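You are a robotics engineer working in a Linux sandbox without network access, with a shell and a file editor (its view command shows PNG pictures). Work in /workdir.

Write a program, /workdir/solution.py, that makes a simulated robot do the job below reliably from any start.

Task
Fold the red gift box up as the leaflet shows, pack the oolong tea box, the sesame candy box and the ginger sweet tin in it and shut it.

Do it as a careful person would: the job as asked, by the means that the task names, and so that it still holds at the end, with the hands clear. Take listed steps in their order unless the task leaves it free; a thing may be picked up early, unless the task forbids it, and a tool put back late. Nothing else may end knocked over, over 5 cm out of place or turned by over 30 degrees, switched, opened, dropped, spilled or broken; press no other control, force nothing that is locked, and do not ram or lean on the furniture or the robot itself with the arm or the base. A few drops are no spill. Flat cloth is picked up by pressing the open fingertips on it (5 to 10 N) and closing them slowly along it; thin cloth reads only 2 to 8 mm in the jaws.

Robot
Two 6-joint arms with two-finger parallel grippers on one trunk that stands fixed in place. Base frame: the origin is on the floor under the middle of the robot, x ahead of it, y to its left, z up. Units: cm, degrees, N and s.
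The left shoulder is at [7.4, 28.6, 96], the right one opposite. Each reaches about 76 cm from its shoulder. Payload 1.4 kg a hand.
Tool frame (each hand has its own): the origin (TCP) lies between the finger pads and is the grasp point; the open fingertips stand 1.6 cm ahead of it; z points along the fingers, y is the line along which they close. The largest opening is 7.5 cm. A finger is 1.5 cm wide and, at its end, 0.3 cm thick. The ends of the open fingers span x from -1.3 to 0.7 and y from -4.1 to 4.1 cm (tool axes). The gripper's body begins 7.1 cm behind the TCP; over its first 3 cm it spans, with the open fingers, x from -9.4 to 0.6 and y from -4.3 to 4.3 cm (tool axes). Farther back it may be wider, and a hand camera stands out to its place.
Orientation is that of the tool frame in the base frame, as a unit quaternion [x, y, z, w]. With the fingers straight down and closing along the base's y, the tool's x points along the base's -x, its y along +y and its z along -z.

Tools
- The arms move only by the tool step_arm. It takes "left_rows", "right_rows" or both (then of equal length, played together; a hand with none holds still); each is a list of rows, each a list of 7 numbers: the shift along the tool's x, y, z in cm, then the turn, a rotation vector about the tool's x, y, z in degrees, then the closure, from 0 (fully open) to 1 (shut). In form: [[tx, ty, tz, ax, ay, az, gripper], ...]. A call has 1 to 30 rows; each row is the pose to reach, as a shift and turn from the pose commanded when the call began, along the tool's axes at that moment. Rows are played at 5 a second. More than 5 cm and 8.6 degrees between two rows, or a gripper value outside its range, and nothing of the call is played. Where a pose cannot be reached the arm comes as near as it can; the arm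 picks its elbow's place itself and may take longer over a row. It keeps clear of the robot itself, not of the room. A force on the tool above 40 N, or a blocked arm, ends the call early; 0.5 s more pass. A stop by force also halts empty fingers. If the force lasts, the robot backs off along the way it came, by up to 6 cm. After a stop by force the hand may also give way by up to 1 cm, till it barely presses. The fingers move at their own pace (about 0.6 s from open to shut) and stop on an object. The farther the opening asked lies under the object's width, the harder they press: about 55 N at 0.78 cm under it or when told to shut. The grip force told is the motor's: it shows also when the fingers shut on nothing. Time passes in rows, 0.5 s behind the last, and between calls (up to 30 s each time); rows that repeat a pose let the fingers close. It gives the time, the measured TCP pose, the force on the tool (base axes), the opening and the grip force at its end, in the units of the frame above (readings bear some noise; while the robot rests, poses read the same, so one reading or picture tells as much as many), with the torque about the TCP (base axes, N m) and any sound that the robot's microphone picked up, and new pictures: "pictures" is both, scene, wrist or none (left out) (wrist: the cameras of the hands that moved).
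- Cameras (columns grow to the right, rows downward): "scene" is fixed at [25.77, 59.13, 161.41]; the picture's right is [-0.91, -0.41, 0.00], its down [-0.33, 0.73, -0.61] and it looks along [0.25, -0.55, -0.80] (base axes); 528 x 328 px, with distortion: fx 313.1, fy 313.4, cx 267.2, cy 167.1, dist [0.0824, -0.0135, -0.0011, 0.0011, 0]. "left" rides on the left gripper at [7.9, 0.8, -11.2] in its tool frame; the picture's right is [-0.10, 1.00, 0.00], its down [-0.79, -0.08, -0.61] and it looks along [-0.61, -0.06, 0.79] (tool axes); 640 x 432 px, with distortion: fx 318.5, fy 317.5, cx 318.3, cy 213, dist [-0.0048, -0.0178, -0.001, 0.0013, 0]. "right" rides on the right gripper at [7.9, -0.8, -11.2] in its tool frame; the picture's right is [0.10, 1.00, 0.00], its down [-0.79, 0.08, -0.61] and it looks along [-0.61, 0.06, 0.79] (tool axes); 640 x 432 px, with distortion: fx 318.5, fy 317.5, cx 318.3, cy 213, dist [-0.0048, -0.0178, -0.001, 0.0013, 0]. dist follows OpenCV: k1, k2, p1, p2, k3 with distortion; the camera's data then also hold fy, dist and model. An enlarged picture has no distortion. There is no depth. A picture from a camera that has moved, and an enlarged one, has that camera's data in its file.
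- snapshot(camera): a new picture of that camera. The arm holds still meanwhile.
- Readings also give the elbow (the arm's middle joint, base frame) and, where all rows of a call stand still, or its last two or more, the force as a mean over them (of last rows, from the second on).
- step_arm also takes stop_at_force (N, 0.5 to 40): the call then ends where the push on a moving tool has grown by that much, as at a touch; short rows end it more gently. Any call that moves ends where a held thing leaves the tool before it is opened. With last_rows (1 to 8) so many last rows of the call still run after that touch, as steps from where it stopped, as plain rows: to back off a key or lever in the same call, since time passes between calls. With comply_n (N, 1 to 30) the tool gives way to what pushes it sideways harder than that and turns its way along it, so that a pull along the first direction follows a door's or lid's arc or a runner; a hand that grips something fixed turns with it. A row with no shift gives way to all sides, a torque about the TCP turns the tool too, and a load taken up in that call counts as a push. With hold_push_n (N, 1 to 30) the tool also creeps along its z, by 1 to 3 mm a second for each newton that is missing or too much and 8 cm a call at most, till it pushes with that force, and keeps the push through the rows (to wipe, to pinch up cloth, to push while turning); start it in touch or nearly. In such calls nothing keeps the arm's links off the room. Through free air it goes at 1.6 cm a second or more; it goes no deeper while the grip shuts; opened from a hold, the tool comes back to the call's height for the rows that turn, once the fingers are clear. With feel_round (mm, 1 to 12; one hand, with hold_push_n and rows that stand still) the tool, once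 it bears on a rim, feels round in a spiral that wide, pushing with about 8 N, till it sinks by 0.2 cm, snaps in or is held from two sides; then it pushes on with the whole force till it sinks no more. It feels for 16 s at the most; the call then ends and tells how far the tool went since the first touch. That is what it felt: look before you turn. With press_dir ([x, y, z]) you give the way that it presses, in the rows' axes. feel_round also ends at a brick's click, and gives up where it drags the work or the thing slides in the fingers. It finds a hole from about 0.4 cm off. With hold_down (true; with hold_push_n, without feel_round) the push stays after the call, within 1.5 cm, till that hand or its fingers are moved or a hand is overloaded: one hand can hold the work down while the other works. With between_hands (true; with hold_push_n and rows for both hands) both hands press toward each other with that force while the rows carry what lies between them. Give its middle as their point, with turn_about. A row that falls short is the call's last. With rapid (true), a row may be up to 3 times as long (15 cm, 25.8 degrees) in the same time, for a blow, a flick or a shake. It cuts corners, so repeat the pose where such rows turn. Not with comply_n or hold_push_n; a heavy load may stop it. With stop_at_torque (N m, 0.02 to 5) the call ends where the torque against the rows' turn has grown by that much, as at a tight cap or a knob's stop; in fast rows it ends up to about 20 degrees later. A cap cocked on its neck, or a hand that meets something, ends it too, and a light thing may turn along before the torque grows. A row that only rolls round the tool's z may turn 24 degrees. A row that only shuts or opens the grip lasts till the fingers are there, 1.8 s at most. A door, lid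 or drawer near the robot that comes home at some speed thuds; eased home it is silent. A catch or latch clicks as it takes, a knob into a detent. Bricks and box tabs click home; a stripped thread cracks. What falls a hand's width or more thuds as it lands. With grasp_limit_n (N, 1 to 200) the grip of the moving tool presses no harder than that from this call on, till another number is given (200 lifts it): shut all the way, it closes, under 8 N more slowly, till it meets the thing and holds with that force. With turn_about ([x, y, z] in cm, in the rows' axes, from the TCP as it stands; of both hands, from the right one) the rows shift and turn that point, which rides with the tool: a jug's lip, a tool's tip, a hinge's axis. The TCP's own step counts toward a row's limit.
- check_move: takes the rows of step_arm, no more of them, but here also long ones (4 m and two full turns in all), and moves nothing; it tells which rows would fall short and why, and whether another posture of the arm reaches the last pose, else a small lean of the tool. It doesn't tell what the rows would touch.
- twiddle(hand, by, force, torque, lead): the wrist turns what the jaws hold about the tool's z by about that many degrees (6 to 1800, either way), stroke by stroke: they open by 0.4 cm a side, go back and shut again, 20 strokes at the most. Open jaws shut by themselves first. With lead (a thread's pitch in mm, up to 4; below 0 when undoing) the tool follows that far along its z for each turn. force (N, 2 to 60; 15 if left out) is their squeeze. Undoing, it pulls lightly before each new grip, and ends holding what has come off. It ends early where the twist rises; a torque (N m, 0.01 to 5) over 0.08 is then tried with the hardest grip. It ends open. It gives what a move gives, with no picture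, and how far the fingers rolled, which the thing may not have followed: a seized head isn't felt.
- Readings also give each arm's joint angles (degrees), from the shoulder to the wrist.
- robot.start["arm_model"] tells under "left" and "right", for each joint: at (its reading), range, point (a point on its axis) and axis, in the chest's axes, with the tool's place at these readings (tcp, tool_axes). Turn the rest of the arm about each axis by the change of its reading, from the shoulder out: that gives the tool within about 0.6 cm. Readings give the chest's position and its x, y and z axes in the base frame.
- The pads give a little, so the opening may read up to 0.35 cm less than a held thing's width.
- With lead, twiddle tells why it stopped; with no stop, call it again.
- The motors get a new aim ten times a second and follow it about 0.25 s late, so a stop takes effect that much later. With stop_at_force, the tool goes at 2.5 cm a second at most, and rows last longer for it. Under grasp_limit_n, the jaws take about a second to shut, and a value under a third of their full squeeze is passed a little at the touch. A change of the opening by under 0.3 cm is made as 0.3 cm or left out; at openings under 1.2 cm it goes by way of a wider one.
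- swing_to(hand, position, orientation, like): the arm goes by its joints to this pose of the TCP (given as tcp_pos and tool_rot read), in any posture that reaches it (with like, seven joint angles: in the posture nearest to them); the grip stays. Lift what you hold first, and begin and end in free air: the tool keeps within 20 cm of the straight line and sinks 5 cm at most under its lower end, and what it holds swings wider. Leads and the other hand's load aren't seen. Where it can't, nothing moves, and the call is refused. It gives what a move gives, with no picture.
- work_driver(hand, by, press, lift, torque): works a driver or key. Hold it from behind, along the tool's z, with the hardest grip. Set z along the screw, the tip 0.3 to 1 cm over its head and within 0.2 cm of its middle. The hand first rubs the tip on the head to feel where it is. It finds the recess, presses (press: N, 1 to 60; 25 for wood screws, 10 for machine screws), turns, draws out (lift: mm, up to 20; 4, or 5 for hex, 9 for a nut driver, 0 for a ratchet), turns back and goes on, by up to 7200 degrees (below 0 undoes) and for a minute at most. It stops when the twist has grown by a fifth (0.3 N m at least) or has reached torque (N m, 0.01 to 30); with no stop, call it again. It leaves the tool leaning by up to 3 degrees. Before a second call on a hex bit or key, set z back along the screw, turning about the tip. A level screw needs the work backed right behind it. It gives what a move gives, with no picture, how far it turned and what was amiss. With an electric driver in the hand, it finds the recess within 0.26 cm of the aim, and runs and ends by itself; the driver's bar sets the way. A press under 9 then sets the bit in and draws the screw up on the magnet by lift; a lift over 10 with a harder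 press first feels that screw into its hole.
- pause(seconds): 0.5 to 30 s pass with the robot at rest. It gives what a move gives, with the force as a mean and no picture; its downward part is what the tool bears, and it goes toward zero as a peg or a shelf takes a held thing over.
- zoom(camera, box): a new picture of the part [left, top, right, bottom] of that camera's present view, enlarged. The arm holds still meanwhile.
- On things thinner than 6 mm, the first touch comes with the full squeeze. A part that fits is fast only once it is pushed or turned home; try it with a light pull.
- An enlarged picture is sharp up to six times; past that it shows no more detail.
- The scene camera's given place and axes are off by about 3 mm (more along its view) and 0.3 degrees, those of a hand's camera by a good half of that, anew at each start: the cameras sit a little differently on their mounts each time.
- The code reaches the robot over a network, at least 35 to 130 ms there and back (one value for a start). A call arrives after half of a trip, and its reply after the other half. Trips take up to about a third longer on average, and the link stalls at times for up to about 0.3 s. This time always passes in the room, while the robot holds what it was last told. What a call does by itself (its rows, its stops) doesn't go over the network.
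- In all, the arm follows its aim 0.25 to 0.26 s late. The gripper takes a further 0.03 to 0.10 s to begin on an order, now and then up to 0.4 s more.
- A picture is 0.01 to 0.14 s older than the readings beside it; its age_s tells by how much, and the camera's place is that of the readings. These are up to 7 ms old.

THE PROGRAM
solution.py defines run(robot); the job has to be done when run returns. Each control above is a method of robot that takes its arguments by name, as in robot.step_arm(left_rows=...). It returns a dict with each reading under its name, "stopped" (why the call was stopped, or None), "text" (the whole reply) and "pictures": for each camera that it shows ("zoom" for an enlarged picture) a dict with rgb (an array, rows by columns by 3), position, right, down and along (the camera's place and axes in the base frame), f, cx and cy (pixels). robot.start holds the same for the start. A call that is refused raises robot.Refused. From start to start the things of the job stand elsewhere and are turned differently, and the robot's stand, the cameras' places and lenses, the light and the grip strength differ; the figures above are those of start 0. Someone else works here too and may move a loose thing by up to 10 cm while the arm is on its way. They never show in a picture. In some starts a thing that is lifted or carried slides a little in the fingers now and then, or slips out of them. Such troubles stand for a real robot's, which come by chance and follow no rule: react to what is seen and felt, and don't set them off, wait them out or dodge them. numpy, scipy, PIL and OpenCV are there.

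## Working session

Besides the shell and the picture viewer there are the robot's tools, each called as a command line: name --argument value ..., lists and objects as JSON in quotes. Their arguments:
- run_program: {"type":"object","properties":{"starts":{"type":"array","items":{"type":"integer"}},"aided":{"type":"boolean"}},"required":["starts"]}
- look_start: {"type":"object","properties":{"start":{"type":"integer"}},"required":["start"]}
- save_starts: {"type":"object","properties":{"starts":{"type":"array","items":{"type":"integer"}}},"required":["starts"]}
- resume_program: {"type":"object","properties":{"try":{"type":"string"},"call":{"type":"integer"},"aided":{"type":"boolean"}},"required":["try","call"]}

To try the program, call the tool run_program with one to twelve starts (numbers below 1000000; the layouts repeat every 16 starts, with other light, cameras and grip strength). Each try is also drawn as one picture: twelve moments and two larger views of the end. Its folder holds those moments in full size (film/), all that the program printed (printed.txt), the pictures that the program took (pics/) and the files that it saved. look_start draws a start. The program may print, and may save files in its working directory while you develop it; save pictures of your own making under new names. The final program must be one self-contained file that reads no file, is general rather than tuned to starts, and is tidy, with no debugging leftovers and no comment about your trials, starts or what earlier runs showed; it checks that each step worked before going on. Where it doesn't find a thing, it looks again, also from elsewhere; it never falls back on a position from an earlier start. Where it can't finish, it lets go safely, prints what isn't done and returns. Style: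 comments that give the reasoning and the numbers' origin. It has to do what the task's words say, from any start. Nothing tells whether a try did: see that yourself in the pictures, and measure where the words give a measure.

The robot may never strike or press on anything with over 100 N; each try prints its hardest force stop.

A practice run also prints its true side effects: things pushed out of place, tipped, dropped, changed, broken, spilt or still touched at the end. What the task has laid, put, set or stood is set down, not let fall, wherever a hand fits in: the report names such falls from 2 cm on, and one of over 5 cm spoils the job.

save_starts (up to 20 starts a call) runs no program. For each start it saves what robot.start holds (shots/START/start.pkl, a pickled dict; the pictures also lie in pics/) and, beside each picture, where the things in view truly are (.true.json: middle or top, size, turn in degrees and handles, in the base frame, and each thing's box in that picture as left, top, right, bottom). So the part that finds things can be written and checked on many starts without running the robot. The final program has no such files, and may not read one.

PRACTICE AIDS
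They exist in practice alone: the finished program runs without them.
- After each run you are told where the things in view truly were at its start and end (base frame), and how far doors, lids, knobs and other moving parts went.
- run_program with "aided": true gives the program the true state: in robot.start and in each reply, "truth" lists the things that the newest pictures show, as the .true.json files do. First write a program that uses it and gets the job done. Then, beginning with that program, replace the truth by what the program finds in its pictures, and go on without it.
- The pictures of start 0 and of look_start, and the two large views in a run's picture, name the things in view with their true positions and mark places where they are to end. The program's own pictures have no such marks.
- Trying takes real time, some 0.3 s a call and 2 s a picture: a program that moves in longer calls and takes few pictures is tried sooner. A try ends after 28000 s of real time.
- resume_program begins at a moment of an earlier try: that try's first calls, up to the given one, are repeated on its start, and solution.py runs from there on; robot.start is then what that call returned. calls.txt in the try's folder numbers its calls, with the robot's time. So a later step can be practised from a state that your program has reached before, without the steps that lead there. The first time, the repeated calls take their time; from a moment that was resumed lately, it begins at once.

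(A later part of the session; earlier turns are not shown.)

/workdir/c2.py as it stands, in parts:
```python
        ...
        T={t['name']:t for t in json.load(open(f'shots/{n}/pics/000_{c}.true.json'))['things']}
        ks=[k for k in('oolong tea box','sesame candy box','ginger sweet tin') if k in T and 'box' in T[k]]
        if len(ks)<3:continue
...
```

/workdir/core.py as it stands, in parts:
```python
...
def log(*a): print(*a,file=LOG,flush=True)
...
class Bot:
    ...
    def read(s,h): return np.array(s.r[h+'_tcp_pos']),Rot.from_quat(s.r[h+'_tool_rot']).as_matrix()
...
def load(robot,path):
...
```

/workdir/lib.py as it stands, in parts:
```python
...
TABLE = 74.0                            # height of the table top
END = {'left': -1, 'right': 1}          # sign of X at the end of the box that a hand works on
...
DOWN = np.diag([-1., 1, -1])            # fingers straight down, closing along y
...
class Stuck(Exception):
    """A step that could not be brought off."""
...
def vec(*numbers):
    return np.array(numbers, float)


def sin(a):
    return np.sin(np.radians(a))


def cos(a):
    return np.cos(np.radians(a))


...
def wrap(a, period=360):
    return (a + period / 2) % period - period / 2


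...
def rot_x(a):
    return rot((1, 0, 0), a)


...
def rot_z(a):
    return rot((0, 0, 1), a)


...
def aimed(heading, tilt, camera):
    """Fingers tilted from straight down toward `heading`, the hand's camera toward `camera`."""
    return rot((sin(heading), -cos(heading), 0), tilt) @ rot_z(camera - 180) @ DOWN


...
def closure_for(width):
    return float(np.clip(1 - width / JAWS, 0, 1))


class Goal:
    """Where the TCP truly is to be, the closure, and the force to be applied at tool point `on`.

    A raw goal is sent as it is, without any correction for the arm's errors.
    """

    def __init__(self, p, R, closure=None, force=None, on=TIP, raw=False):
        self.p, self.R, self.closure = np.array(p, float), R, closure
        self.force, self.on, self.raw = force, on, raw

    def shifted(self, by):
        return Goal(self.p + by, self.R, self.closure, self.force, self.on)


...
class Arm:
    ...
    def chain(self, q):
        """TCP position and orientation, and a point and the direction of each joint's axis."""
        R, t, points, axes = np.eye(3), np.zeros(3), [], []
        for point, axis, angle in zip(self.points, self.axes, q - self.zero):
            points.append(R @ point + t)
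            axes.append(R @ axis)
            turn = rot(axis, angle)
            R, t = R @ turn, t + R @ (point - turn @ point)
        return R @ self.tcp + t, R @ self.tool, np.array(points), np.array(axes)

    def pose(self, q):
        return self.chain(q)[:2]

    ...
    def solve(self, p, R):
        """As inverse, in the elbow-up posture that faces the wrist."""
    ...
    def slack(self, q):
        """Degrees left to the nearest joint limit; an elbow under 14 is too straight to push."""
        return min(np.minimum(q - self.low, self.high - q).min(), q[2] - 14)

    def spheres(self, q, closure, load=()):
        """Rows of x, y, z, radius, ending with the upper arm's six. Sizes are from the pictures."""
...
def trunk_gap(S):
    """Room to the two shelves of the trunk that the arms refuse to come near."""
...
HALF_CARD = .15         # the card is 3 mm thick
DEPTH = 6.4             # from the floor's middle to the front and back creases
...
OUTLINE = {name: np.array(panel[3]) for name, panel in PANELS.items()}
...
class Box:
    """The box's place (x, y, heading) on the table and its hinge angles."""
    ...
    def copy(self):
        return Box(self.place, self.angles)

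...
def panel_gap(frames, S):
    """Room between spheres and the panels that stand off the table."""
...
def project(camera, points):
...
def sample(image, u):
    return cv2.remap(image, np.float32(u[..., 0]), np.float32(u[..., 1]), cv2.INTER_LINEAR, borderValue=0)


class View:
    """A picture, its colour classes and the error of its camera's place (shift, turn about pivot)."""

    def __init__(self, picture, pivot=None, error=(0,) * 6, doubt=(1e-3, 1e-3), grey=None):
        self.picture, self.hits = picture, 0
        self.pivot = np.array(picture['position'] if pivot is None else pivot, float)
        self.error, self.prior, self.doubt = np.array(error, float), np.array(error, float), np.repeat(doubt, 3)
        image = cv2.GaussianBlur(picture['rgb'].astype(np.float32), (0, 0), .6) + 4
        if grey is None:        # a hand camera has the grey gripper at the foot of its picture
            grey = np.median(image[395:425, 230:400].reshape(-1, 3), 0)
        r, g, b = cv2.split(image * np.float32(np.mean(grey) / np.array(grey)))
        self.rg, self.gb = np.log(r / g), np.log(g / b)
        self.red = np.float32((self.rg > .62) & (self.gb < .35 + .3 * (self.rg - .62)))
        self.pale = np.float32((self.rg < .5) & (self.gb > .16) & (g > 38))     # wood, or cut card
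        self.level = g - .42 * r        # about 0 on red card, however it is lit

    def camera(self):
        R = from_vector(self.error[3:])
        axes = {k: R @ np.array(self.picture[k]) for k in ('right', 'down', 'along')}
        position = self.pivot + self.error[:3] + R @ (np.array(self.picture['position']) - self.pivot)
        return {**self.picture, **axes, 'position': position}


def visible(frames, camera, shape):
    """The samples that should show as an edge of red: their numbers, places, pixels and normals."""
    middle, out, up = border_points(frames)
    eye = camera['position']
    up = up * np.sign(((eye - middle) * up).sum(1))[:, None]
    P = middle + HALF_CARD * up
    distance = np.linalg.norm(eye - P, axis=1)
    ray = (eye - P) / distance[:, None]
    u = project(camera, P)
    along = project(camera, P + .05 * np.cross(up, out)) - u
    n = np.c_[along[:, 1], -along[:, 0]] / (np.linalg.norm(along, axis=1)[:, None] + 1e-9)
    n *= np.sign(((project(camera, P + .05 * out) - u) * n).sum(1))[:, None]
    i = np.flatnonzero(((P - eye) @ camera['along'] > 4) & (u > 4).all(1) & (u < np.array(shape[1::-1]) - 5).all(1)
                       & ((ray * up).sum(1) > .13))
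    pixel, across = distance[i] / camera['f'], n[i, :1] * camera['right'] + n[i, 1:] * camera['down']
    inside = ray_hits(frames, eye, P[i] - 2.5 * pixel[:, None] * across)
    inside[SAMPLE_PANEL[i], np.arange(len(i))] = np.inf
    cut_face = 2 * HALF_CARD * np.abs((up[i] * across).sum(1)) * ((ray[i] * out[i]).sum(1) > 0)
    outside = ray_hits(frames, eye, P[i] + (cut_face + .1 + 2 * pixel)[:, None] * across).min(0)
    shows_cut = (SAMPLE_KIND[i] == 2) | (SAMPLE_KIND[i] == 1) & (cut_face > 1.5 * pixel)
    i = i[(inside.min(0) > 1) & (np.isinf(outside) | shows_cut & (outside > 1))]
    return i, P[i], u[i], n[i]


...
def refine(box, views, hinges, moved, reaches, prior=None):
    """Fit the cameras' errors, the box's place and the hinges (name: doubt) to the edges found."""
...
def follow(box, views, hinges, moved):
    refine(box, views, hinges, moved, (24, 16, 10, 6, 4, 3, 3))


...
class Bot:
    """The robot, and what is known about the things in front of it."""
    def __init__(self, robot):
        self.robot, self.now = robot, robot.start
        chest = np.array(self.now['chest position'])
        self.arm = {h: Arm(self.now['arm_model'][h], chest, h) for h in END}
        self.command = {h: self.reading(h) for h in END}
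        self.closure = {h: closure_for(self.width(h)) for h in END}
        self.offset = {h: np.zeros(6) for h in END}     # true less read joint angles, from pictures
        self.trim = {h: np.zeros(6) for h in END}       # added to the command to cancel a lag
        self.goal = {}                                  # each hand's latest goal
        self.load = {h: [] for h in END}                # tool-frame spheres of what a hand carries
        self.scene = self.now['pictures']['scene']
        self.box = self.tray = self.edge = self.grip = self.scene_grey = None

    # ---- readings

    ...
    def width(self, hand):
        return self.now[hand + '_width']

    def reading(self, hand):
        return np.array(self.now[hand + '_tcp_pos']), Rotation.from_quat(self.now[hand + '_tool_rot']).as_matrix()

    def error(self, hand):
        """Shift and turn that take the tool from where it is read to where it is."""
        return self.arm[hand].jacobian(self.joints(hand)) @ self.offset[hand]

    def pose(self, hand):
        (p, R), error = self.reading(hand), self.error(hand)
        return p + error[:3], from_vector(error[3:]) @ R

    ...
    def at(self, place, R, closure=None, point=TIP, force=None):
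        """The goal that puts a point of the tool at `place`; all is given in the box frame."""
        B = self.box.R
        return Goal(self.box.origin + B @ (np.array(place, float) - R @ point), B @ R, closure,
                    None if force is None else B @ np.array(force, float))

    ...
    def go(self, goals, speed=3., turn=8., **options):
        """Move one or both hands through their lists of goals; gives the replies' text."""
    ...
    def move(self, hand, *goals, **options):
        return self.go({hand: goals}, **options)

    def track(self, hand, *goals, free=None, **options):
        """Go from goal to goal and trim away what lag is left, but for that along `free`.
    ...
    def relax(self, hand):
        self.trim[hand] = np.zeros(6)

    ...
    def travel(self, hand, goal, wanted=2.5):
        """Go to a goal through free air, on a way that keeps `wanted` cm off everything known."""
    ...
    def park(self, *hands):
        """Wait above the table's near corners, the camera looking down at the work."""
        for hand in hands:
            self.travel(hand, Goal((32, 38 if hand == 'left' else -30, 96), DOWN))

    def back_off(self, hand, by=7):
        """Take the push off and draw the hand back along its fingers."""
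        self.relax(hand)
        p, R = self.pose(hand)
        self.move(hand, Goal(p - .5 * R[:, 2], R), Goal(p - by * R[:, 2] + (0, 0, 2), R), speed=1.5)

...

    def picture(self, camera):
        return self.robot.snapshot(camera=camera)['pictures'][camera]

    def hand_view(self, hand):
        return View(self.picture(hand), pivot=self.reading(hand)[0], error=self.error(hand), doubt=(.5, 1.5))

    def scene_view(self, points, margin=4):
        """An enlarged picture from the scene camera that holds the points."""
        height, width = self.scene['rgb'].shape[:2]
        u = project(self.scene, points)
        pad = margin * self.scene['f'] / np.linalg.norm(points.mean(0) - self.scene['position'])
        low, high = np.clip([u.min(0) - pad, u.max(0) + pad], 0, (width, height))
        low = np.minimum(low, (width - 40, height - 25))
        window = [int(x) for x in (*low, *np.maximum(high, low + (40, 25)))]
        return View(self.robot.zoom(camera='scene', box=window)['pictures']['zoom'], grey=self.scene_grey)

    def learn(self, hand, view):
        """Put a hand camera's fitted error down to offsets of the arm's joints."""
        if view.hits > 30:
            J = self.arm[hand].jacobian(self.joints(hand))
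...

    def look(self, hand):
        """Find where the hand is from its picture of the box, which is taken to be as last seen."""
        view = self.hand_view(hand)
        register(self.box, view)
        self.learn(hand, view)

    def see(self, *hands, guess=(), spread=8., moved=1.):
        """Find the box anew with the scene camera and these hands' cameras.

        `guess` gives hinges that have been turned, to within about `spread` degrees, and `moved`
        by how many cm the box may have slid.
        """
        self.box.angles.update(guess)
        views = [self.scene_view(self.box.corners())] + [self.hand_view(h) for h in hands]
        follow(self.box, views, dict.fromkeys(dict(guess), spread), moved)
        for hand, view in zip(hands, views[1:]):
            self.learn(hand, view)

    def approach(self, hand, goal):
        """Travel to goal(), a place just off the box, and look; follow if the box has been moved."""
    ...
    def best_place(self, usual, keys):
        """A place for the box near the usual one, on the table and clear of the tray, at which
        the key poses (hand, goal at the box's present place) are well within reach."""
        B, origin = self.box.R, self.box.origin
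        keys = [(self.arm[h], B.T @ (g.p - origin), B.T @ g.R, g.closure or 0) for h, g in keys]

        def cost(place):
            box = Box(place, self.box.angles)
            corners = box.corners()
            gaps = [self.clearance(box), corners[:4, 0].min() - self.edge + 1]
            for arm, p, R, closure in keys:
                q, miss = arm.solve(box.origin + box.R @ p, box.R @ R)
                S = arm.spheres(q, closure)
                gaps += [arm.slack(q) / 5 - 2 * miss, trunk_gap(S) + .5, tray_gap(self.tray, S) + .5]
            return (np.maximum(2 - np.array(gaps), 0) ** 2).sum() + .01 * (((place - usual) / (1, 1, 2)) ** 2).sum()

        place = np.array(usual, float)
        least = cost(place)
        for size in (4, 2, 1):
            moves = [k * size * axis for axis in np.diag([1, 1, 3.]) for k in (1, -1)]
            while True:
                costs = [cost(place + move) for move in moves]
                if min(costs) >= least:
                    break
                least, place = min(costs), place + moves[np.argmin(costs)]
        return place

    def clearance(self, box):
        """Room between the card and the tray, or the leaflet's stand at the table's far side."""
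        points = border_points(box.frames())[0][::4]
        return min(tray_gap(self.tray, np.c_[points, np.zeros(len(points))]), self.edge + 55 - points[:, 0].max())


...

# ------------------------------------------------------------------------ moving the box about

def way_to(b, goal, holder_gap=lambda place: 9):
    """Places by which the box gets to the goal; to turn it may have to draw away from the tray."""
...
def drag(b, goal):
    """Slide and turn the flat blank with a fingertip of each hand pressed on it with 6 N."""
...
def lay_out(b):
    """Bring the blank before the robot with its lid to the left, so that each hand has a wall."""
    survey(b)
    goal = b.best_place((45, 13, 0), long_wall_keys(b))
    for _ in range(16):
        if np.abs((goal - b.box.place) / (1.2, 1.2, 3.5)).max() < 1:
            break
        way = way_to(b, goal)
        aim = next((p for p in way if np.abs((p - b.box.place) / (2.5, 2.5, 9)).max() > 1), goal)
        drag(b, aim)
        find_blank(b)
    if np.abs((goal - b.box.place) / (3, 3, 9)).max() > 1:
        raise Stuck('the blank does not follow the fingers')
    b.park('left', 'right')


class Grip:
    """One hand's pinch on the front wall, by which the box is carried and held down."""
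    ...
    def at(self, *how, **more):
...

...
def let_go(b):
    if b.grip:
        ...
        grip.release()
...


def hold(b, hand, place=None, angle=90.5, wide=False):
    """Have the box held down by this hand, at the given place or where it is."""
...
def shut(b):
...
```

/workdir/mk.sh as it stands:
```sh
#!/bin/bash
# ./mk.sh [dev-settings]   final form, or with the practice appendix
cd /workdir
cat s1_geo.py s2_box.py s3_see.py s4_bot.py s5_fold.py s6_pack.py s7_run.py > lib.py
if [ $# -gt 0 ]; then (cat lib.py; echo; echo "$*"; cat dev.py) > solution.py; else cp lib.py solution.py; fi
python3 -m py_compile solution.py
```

View /workdir/v.png

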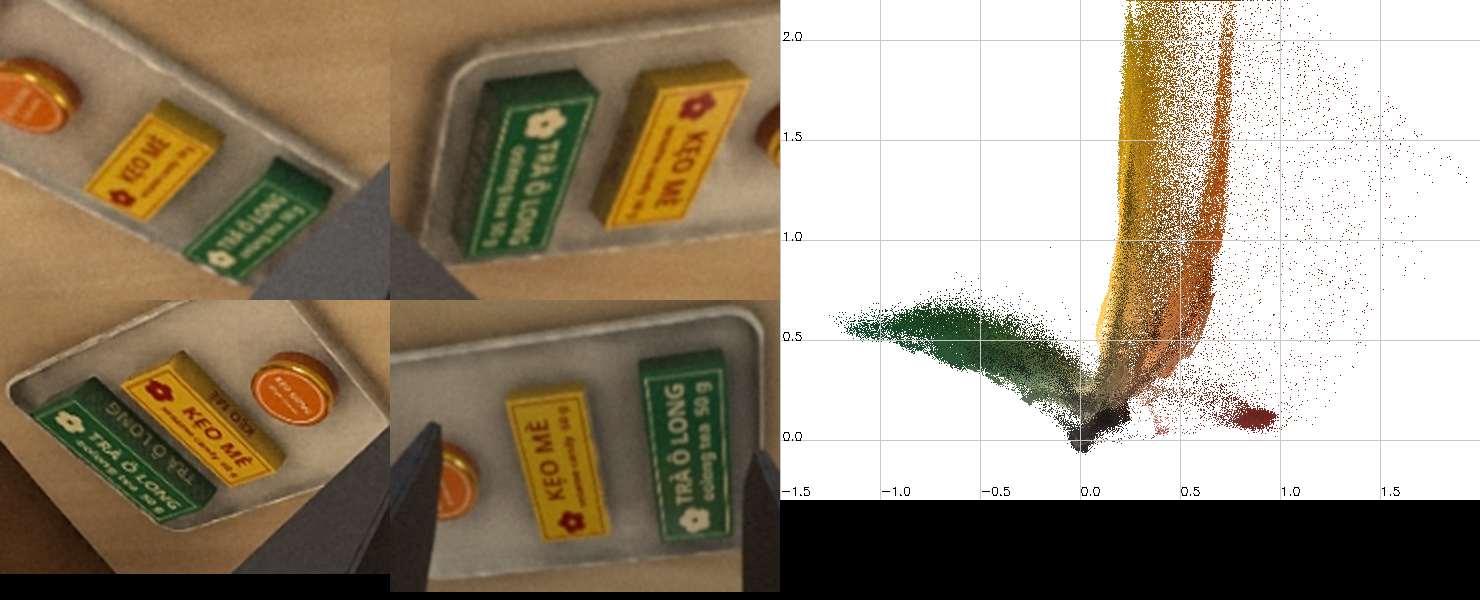

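```bash
cd /workdir && python3 - <<'E'
import re
s=open('s1_geo.py').read()
s=s.replace('''class Goal:
''','''def descend(cost, start, axes, sizes):
    """Pattern search: step along the axes while that lowers the cost, in ever smaller steps."""
    best = np.array(start, float)
    least = cost(best)
    for size in sizes:
        while True:
            trials = [best + k * size * np.array(axis) for axis in axes for k in (1, -1)]
            costs = [cost(trial) for trial in trials]
            if min(costs) >= least:
                break
            least, best = min(costs), trials[np.argmin(costs)]
    return best


def rectangle(length, width):
    return np.array([(-1, -1), (1, -1), (1, 1), (-1, 1)]) * (length / 2, width / 2)


class Goal:
''',1)
open('s1_geo.py','w').write(s)

s=open('s3_see.py').read()
a=s.index('class View:');b=s.index('    def camera(self):')
s=s[:a]+'''MAP = np.dstack(np.meshgrid(np.arange(0., 91), np.arange(-60., 81), indexing='ij'))    # 1 cm cells


def map_pixels(camera, height=0):
    return project(camera, np.dstack([MAP, np.full(MAP.shape[:2], TABLE + height)]))


def white_balance(picture):
    """The gains that give the table's wood the colour it has in neutral light."""
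    colours = sample(picture['rgb'], map_pixels(picture)[35:68, 15:110]).reshape(-1, 3) + 4.
    r, g, b = colours.T
    wood = colours[(r < 1.7 * g) & (g > 1.2 * b) & (g > 50)]
    return np.float32((159, 135, 100) / np.median(wood, 0)) if len(wood) > 50 else np.ones(3, np.float32)


class View:
    """A picture, its colour classes and the error of its camera's place (shift, turn about pivot).

    Classes go by the logarithms of red/green and green/blue, which shade leaves unchanged:
    wood reads (0.17, 0.3), the red card (0.9, 0.1) and the arms (0, 0).
    """

    def __init__(self, picture, gains, pivot=None, error=(0,) * 6, doubt=(1e-3, 1e-3)):
        self.picture, self.hits = picture, 0
        self.pivot = np.array(picture['position'] if pivot is None else pivot, float)
        self.error, self.prior, self.doubt = np.array(error, float), np.array(error, float), np.repeat(doubt, 3)
        r, g, b = cv2.split((cv2.GaussianBlur(picture['rgb'].astype(np.float32), (0, 0), .6) + 4) * gains)
        self.rg, self.gb = np.log(r / g), np.log(g / b)
        self.red = np.float32((self.rg > .62) & (self.gb < .35 + .3 * (self.rg - .62)))
        self.pale = np.float32((self.rg < .5) & (self.gb > .16) & (g > 38))     # wood, or cut card
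        self.wood = np.float32((np.abs(self.rg - .2) < .11) & (np.abs(self.gb - .36) < .13) & (g > 50))
        self.level = g - .42 * r        # about 0 on red card, however it is lit

    def colour(self, name):
        rg, gb = self.rg, self.gb
        return np.float32({'green': (rg < -.25) & (gb > .2), 'yellow': (gb > .8) & (rg > 0) & (rg < .48),
                           'orange': (gb > .7) & (rg > .52) & (rg < .95)}[name])

    def from_above(self, image, height=0):
        return sample(image, map_pixels(self.camera(), height))

'''+s[b:]
s=s.replace('''def visible(frames''','''def best_match(inside, around, polygons, turns):
    """The place (x, y, heading) on the map at which the polygons cover most of `inside` and a
    2 cm rim round them most of `around`, and that sum for each square cm of the polygons."""
    best = (None, -np.inf)
    for turn in turns:
        shape = np.zeros((320, 320), np.uint8)      # drawn four times finer than the map
        for polygon in polygons:
            cv2.fillConvexPoly(shape, np.int32(4 * (polygon @ rot_z(turn)[1::-1, :2].T) + 162), 1)
        shape, wider = (cv2.resize(np.float32(image), (80, 80), interpolation=cv2.INTER_AREA)
                        for image in (shape, cv2.dilate(shape, np.ones((17, 17), np.uint8))))
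        score = sum(cv2.filter2D(np.float32(image), -1, kernel, borderType=cv2.BORDER_CONSTANT)
                    for image, kernel in ((inside, shape), (around, wider - shape)))
        score = score[15:70] / shape.sum()          # beyond x = 70 stands the leaflet
        i, j = np.unravel_index(score.argmax(), score.shape)
        if score[i, j] > best[1]:
            best = vec(*MAP[15 + i, j], turn), score[i, j]
    return best


def visible(frames''',1)
open('s3_see.py','w').write(s)

s=open('s4_bot.py').read()
s=s.replace('''        self.scene = self.now['pictures']['scene']
        self.box = self.tray = self.edge = self.grip = self.scene_grey = None
''','''        self.scene = self.now['pictures']['scene']
        self.gains = {}                                 # each camera's white balance
        self.box = self.tray = self.edge = self.grip = None
''')
s=s.replace('''    def picture(self, camera):
        return self.robot.snapshot(camera=camera)['pictures'][camera]

    def hand_view(self, hand):
        return View(self.picture(hand), pivot=self.reading(hand)[0], error=self.error(hand), doubt=(.5, 1.5))

    def scene_view(self, points, margin=4):''','''    def view(self, camera):
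        picture = self.robot.snapshot(camera=camera)['pictures'][camera]
        if camera not in self.gains:
            self.gains[camera] = white_balance(picture)
        if camera == 'scene':
            return View(picture, self.gains[camera])
        return View(picture, self.gains[camera], self.reading(camera)[0], self.error(camera), (.5, 1.5))

    def zoom(self, points, margin=4):''')
s=s.replace("['pictures']['zoom'], grey=self.scene_grey)","['pictures']['zoom'], self.gains['scene'])")
s=s.replace("self.hand_view(","self.view(").replace("self.scene_view(","self.zoom(")
a=s.index('    def see(self');b=s.index('        for hand, view in zip(hands, views[1:])')
s=s[:a]+'''    def see(self, *hands, guess=(), moved=1.):
        """Find the box anew with the scene camera and these hands' cameras.

        `guess` gives, for each hinge that has been turned, about what it should read and by how
        much that may be off; `moved` tells by how many cm the box may have slid.
        """
        guess = dict(guess)
        self.box.angles.update({name: angle for name, (angle, _) in guess.items()})
        views = [self.zoom(self.box.corners())] + [self.view(h) for h in hands]
        follow(self.box, views, {name: doubt for name, (_, doubt) in guess.items()}, moved)
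'''+s[b:]
a=s.index('        place = np.array(usual, float)');b=s.index('    def clearance(')
s=s[:a]+'''        return descend(cost, usual, np.diag([1, 1, 3]), (4, 2, 1))

'''+s[b:]
open('s4_bot.py','w').write(s)

s=open('s5_fold.py').read()
s=s.replace('''
# ------------------------------------------------------------------------ moving the box about
''','''
# ------------------------------------------------------------------ finding what is on the table

def find_blank(b):
    """Search the whole table for the flat blank, then fit it and the hands' cameras to its edges."""
    views = [b.view(camera) for camera in ('scene', *END)]
    card = sum(weight * view.from_above(view.red - view.wood) for weight, view in zip((1, .3, .3), views))
    place, match = best_match(card, np.maximum(-card, 0), OUTLINE.values(), range(-180, 180, 3))
    if match < .4:
        return False
    b.box = Box((*place[:2], wrap(place[2] + 60) - 60))     # turns are counted from the usual -60
    refine(b.box, views[:1], {}, 2, (6, 4, 3))
    views[0] = b.zoom(b.box.corners())
    refine(b.box, views, {}, 1, (36, 24, 16, 10, 6, 4, 3, 3))
    for hand, view in zip(END, views[1:]):
        b.learn(hand, view)
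    return True


def find_tray(b, views):
    """The tray is a 16 x 24 cm gap in the wood that holds the green, yellow and orange things."""
    wood = np.max([view.from_above(view.wood) for view in views], 0)
    things = np.max([view.from_above(view.colour(c), 2) for view in views for c in ('green', 'yellow', 'orange')], 0)
    red = np.max([view.from_above(view.red) for view in views], 0)
    table = (MAP[..., 0] > b.edge) & (MAP[..., 1] > -48)
    place, match = best_match(np.where(table, 3 * things - wood - red, -1), wood * table / 2, [rectangle(16, 24)], range(0, 180, 4))
    return place if match > .3 else None


def survey(b):
    """Find the table's near edge, the blank and the tray. What an arm hides in one picture shows
    in another, so the arms are moved until all is found."""
    b.park('left', 'right')
    views = [View(b.scene, white_balance(b.scene))]
    for outward in (12, -12, 0):
        views.append(b.view('scene'))
        table = np.max([view.from_above(view.wood) for view in views], 0)[:50, 20:120].mean(1)
        b.edge = MAP[np.cumsum(table - .4 * table[38:].mean()).argmin(), 0, 0] + .5
        b.tray = find_tray(b, views)
        if find_blank(b) and b.tray is not None:
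            return
        for hand in END:
            b.travel(hand, Goal((32, -END[hand] * (32 + outward), 100), DOWN))
    raise Stuck('the blank or the tray is nowhere to be seen')


# ------------------------------------------------------------------------ moving the box about
''',1)
s=s.replace('''        drag(b, aim)
        find_blank(b)
''','''        drag(b, aim)
        if not find_blank(b):
            survey(b)
''')
open('s5_fold.py','w').write(s)
E
cat > s6_pack.py <<'E'

# -------------------------------------------------------------------------------------- packing

PADS = vec(0, 0, .9)    # the middle of the pads' bearing on a low thing, in the tool frame
HOLD = 1.15             # its height over the thing's bottom, which leaves the tips 0.5 cm clear
PACK_PLACE = (40, 12, -122)


class Item:
    """A thing to pack: its size, and the spot in the box over which the hand lets it go.

    The three lie side by side, clear of where the wings and the tuck flap will come down. The
    fingers thicken upward, so near a wall the hand has to lean away from it by `lean`.
    """

    def __init__(self, name, colour, size, spot, lean):
        self.name, self.colour, self.size, self.spot, self.lean = name, colour, size, spot, lean
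        self.round = size[0] == size[1]
        self.place = None       # x, y, z of the middle of its bottom, and its heading

    def outline(self):
        if self.round:
            return self.size[0] / 2 * np.c_[cos(np.arange(0, 360, 15)), sin(np.arange(0, 360, 15))]
        return rectangle(*self.size[:2])

    def corners(self, place):
        flat = self.outline() @ rot_z(place[3])[:2, :2].T
        return np.vstack([np.c_[flat, np.full(len(flat), z)] for z in (0, self.size[2])]) + place[:3]


def items():
    return [Item('oolong tea box', 'green', (11.5, 4.6, 2.2), (-1.9, 2.7), 17),
            Item('sesame candy box', 'yellow', (10, 4.4, 1.8), (-2.8, -2.5), -17),
            Item('ginger sweet tin', 'orange', (5, 5, 1.8), (5.4, -1.7), -14)]


def patch(view, item):
    """The item's colour, with the print on it filled in; the tin's gold rim reads as yellow."""
    mask = cv2.morphologyEx(view.colour(item.colour), cv2.MORPH_OPEN, np.ones((2, 2), np.uint8))
    if item.round:
        mask = np.maximum(mask, view.colour('yellow') * cv2.dilate(mask, np.ones((15, 15), np.uint8)))
    mask = np.uint8(cv2.morphologyEx(mask, cv2.MORPH_CLOSE, np.ones((5, 5), np.uint8)))
    cv2.drawContours(mask, cv2.findContours(mask, cv2.RETR_EXTERNAL, cv2.CHAIN_APPROX_SIMPLE)[0], -1, 1, cv2.FILLED)
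    return np.float32(mask)


def search_item(b, item, views):
    """Look for the item's colour and shape all over the table."""
    seen = np.max([view.from_above(view.colour(item.colour), 2) for view in views], 0) * (MAP[..., 1] > -48)
    place, match = best_match(seen, -.3 * seen, [item.outline()], [0] if item.round else range(0, 180, 6))
    if match < .25:
        return False
    on_tray = (np.abs((place[:2] - b.tray[:2]) @ rot_z(b.tray[2])[:2, :2]) < (8, 12)).all()
    item.place = vec(*place[:2], TABLE + (.4 if on_tray else .15), place[2])
    return True


def fit_item(item, view):
    """Fit the item's outline to its patch of colour; tells whether the two agree."""
    camera, mask = view.camera(), patch(view, item)
    fingers = np.hypot(view.rg, view.gb) < .08
    evidence = np.where(mask > 0, 1, np.where(fingers, 0, -1)).astype(np.float32)

    def covered(place):
        hull = cv2.convexHull(np.int32(16 * project(camera, item.corners(place)).clip(-999, 1999)))
        return cv2.fillConvexPoly(np.zeros(mask.shape, np.uint8), hull, 1, shift=4)

    def cost(place):
        # Its size in the picture gives its distance only roughly, so the height is kept near its own.
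        return (-cv2.sumElems(cv2.copyTo(evidence, covered(place)))[0] / area
                + .004 * (place[2] - item.place[2]) ** 2)

    area = max(1, covered(item.place).sum())
    ray = item.place[:3] - camera['position']
    axes = [(1, 0, 0, 0), (0, 1, 0, 0)] + [(0, 0, 0, 10)] * (not item.round)
    place = descend(cost, item.place, axes, (3, 1.5, .7))
    place = descend(cost, place, axes + [(*ray / np.linalg.norm(ray), 0)], (.6, .3, .15, .07))
    if cost(place) > -.6:
        return False
    item.place = place
    return True


def over_item(item, heading, tilt, lean, height=0, width=6.6):
    """The right hand astride the item, its camera toward `heading` and its fingers tilted away."""
    heading += 0 if item.round else wrap(item.place[3] - heading, 180)
    R = rot_z(heading) @ rot_x(lean) @ aimed(180, tilt, 0)
    return Goal(item.place[:3] + (0, 0, HOLD + height) - R @ PADS, R, closure_for(width))


def into_box(b, item, tilt, spot, width):
    """The way down into the box: through its middle, then aside and leaning, until the item's
    lower edge touches the floor. Tilted, the hand's broad back clears the left wall."""
    low = 2 * HALF_CARD + HOLD * cos(item.lean) + item.size[1] / 2 * abs(sin(item.lean))
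    return [b.at((spot[0], y, z), rot_x(lean) @ aimed(180, tilt, 0), closure_for(width), PADS)
            for y, z, lean in ((-.8, 12, 4), (.2 * spot[1], 8, .2 * item.lean), (.6 * spot[1], 5.5, .6 * item.lean),
                               (spot[1], 4.2, item.lean), (spot[1], low, item.lean))]


def hand_gaps(b, goal, frames):
    """How well the right hand fits at a goal: its reach, and its room to the box, the trunk, the
    things on the table and the cabinet on the right."""
    q, miss = b.arm['right'].solve(goal.p, goal.R)
    S = b.arm['right'].spheres(q, goal.closure)
    return [b.arm['right'].slack(q) / 5 - 4 * miss, panel_gap(frames, S) + .5, trunk_gap(S) + .5,
            (S[20:, 2] - S[20:, 3]).min() - TABLE - 2.6, (S[:, 1] - S[:, 3] + 49 + 99 * (S[:, 0] < b.edge + 26)).min()]


def plan_grasp(b, item):
    """The heading, tilt and lean of the hand that suit both the tray and the box best."""
    frames = b.box.frames()

    def cost(goals):
        gaps = np.array([hand_gaps(b, goal, frames) for goal in goals]).min(0)
        return (np.maximum(2 - gaps, 0) ** 2).sum()

    headings = range(0, 360, 30) if item.round else (item.place[3], item.place[3] + 180)
    plans = []
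    for tilt in range(15, 41, 5):
        placing = cost(into_box(b, item, tilt, item.spot, item.size[1] + 1))
        plans += [(placing + .02 * abs(lean) + cost([over_item(item, heading, tilt, lean, z) for z in (0, 8)]), heading, tilt, lean)
                  for heading in headings for lean in (0, 10, -10)]
    return min(plans)[1:]


def find_item(b, item):
    """Search the scene and the right hand's view; failing that, look again from elsewhere."""
    for place in (None, (32, -30, 98), (36, -12, 104), (30, -42, 100)):
        if place:
            b.travel('right', Goal(place, DOWN, 0))
        if search_item(b, item, [b.view('scene'), b.view('right')]):
            return
    raise Stuck(f'the {item.name} is nowhere to be seen')


def pick(b, item):
    """Home in on the item with the hand's camera and lift it with a light grip; gives the tilt."""
    heading, tilt, lean = plan_grasp(b, item)

    def over(*how):
        return over_item(item, heading, tilt, lean, *how)

    b.travel('right', over(8))
    for height in (3.2, 3.2, 0):
        before = item.place.copy()
        if not fit_item(item, b.view('right')) or np.linalg.norm(item.place[:2] - before[:2]) > 4:
            return None
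        b.track('right', over(max(height, 2.8)), speed=2)
    b.track('right', over(1), over(0), speed=1.2)
    b.move('right', *[over(0, 0)] * 8, grasp_limit_n=9)
    if abs(b.width('right') - item.size[1]) > .7:
        b.move('right', *[over(0)] * 3, over(8))
        return None
    p, R = over(0).p, over(0).R
    b.load['right'] = [(*R.T @ (corner - p), .3) for corner in item.corners(item.place)]
    b.move('right', over(1, 0), over(5, 0), speed=1.5)
    return tilt


def set_down(b, item, tilt):
    """Carry the item into the box, allowing for any slip in the fingers, and let it go."""
    def way(width, slip=np.zeros(3)):
        return [goal.shifted(-slip) for goal in into_box(b, item, tilt, item.spot, width)]

    b.approach('right', lambda: way(0)[0])
    p, R = b.pose('right')
    item.place = vec(*p + R @ PADS - (0, 0, HOLD), b.box.place[2])
    unslipped = item.place[:3].copy()
    fit_item(item, b.view('right'))
    if b.width('right') < 1:
        raise Dropped
    slip = b.box.R @ np.clip(b.box.R.T @ (item.place[:3] - unslipped), (-2, 0, -.8), (2, 0, 0))
    b.track('right', *way(0, slip)[1:], speed=1.5)
    b.load['right'] = []
    opened = way(item.size[1] + 1.1, slip)
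    b.move('right', *[opened[-1]] * 4)
    b.move('right', *opened[-2::-1], speed=1.5)
    b.relax('right')
    item.place = vec(*b.box.origin + b.box.R @ (*item.spot, 2 * HALF_CARD), b.box.place[2])


def in_box(b, item):
    """The item's corners in the box frame, if its middle is between the walls."""
    corners = (item.corners(item.place) - b.box.origin) @ b.box.R
    return corners if (np.abs(corners.mean(0)[:2]) < (9.5, DEPTH)).all() else None


def pack(b, item):
    for _ in range(6):
        try:
            if item.place is None:
                find_item(b, item)
            tilt = pick(b, item) if in_box(b, item) is None else None
            if tilt:
                set_down(b, item, tilt)
        except (Dropped, Bumped):
            pass
        if in_box(b, item) is not None:
            b.look('right')
            if fit_item(item, b.view('right')):
                return
        item.place = None
    raise Stuck(f'the {item.name} cannot be brought into the box')


def make_ready(b):
    """Turn the box so that the right arm reaches into it along its length."""
    keys = [('right', into_box(b, item, 25, item.spot, 0)[i]) for item in items() for i in (0, -1)]
    hold(b, 'right', b.best_place(PACK_PLACE, keys + [('right', Grip.pose(b.box, 'right', True))]), wide=True)
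    let_go(b)
    b.see('right')
E
cat > s7_run.py <<'E'

# -------------------------------------------------------------------------------------- the job

def job():
    """The leaflet's order: long walls, then ears and side wall at each end, then the lid."""
    return [('lay the blank out', lay_out),
            ('raise the front wall', front_wall),
            ('raise the back wall', back_wall),
            *[(f'{what} on the {hand}', step, hand) for hand in ('right', 'left')
              for what, step in (('fold the ears in', end_ears), ('lock the side wall', end_wall))],
            ("fold the lid's tuck flap", fold_tuck),
            ('set the box ready for packing', make_ready),
            *[(f'pack the {item.name}', pack, item) for item in items()],
            *[(f"fold the lid's {hand} wing", fold_wing, hand) for hand in END],
            ('shut the lid', shut)]


def hands_off(b):
    """Open whatever pinches the card and take both hands away."""
    b.grip = None
    for hand in END:
        if b.pose(hand)[0][2] < TABLE + 20:
            if .08 < b.width(hand) < .8:
                b.move(hand, *[Goal(*b.pose(hand), .4)] * 3)
            b.back_off(hand)
    b.park(*END)


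def carry_out(b, step, *arguments):
    """Each step goes by what it sees of the box, so after a stop it can simply be begun again."""
    for _ in range(2):
        try:
            return step(b, *arguments)
        except (Bumped, b.robot.Refused):
            hands_off(b)
            if b.box:
                b.see(*END, moved=3)
    step(b, *arguments)


def run(robot):
    b, steps = Bot(robot), job()
    try:
        while steps:
            carry_out(b, *steps[0][1:])
            steps.pop(0)
        print('The box is folded, packed and shut.')
    except (Stuck, Bumped, robot.Refused) as trouble:
        reason = trouble if isinstance(trouble, Stuck) else 'an arm is stopped again and again'
        print(f'Giving up: {reason}. Not done: ' + '; '.join(step[0] for step in steps) + '.')
        try:
            hands_off(b)
        except (Bumped, robot.Refused):
            print('The hands could not be drawn back all the way.')
E
./mk.sh; cat > c3.py <<'E'
from lib import *
import pickle,json,time
np.set_printoptions(precision=1,suppress=True,linewidth=200)
out=[]
for n in range(16):
    s=pickle.load(open(f'shots/{n}/start.pkl','rb'));T={}
    for c in('scene','left','right'):
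        for t in json.load(open(f'shots/{n}/pics/000_{c}.true.json'))['things']:T[t['name']]=t
    class R:
        start=s
        def snapshot(_,camera):return s
        def zoom(_,camera,box):return {'pictures':{'zoom':s['pictures']['scene']}}
    b=Bot(R());b.park=lambda *a:0;b.travel=lambda *a:0;t0=time.time()
    try:survey(b)
    except Stuck as e:print(e)
    t=T['red gift box'];tr=T.get('gift tray') or T['sesame candy box']
    print(n,'edge',b.edge,'box err',b.box.place-[*t['centre'][:2],t['yaw']],'tray',b.tray,tr['centre'][:2],tr['yaw'],'off',b.offset['left'],'%.1fs'%(time.time()-t0))
    v=b.view('scene');im=np.dstack([v.from_above(v.red),v.from_above(v.wood),v.from_above(v.colour('green')+v.colour('yellow')+v.colour('orange'),2)])[...,::-1]*200
    im=cv2.resize(np.uint8(im),None,fx=2.6,fy=2.6,interpolation=0);cv2.line(im,(0,int((b.edge+.5)*2.6)),(400,int((b.edge+.5)*2.6)),(255,255,255))
    if b.tray is not None:cv2.polylines(im,[np.int32((rectangle(16,24)@rot_z(b.tray[2])[:2,:2].T+b.tray[:2]+(.5,60.5))[:,::-1]*2.6)],True,(255,255,255))
    out.append(im[::-1,::-1])
cv2.imwrite('v.png',np.vstack([np.hstack(out[i:i+4]) for i in range(0,16,4)]))
E
python3 c3.py
```

```text
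0 edge 21.5 box err [ 0.2  0.2 -0.5] tray [ 49. -31. 128.] [48.2, -30.6] 125.0 off [-0.6  1.5 -1.8  3.1  2.6  0.7] 0.7s
1 edge 16.5 box err [-0.6 -0.1 -0.2] tray [ 47. -16.  16.] [46.8, -16.1] 18.0 off [-0.4 -1.2  1.8 -0.4 -0.9  0.5] 0.7s
2 edge 21.5 box err [-0.2  0.  -0.3] tray [ 43. -27.  16.] [42.8, -26.3] -164.0 off [-1.6  2.6 -2.5  3.7 -0.1 -3.3] 0.7s
3 edge 20.5 box err [-0.8  0.1  0.2] tray [ 49. -11. 104.] [49.0, -11.1] 102.0 off [-0.5 -1.2  1.7  0.4 -1.4  0. ] 0.7s
4 edge 22.5 box err [-0.1  0.6 -0.1] tray [ 49. -20. 100.] [48.9, -21.7] 97.0 off [-1.3 -0.1  0.6 -0.1  0.9 -1.9] 0.7s
5 edge 22.5 box err [-0.   0.1  0.1] tray [ 40. -30.   4.] [39.8, -28.9] 5.0 off [-0.5  0.5 -0.3  0.5  0.9  0.9] 0.7s
6 edge 21.5 box err [-0.8 -0.4  0.2] tray [ 53. -18. 136.] [52.9, -16.0] 132.0 off [ 1.  -1.5  1.1 -0.2 -1.1  0.6] 0.6s
7 edge 22.5 box err [ 0.3 -0.2 -0. ] tray [ 40. -27. 132.] [38.8, -25.5] 133.0 off [ 0.5  0.5 -1.   0.1  0.7  0.9] 0.7s
8 edge 16.5 box err [ 0.2 -0.2 -0.3] tray [ 39. -19. 112.] [39.2, -17.7] 104.0 off [-0.6  2.2 -2.4  2.3  0.5 -0.6] 0.7s
9 edge 21.5 box err [-0.3 -0.  -0.3] tray [ 40. -19.  48.] [39.8, -17.7] 48.0 off [-0.4 -1.5  1.7 -0.9 -0.7  1.2] 0.7s
10 edge 17.5 box err [ 0.2  0.1 -0. ] tray [ 34. -28.   8.] [33.1, -26.5] 5.0 off [-0.5  2.4 -1.8  1.4  0.8 -4. ] 0.6s
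11 edge 27.5 box err [ 0.6 -0.2 -0.5] tray [ 57. -30.  84.] [56.1, -29.0] 87.0 off [ 1.  -0.5  0.  -1.7  1.1 -1. ] 0.7s
12 edge 31.5 box err [ 0.2  0.1 -0.3] tray [ 63. -25.  16.] [62.3, -24.0] 14.0 off [ 0.4 -0.4  0.4 -1.4  0.7 -1.5] 0.7s
13 edge 21.5 box err [-0.5  0.2  0.3] tray [ 42. -17.  80.] [42.7, -16.0] -95.0 off [-1.3  2.  -1.8  3.6 -0.6 -2.5] 0.6s
14 edge 17.5 box err [0.3 0.2 0.2] tray [ 34. -27. 100.] [34.4, -26.6] -78.0 off [-0.8  0.3 -0.3  0.2 -0.2  1.3] 0.6s
15 edge 21.5 box err [ 0.1 -0.2  0.1] tray [ 47. -21.  32.] [46.9, -19.7] 30.0 off [ 1.2 -1.1  1.1 -2.1  1.2  1.3] 0.6s
```

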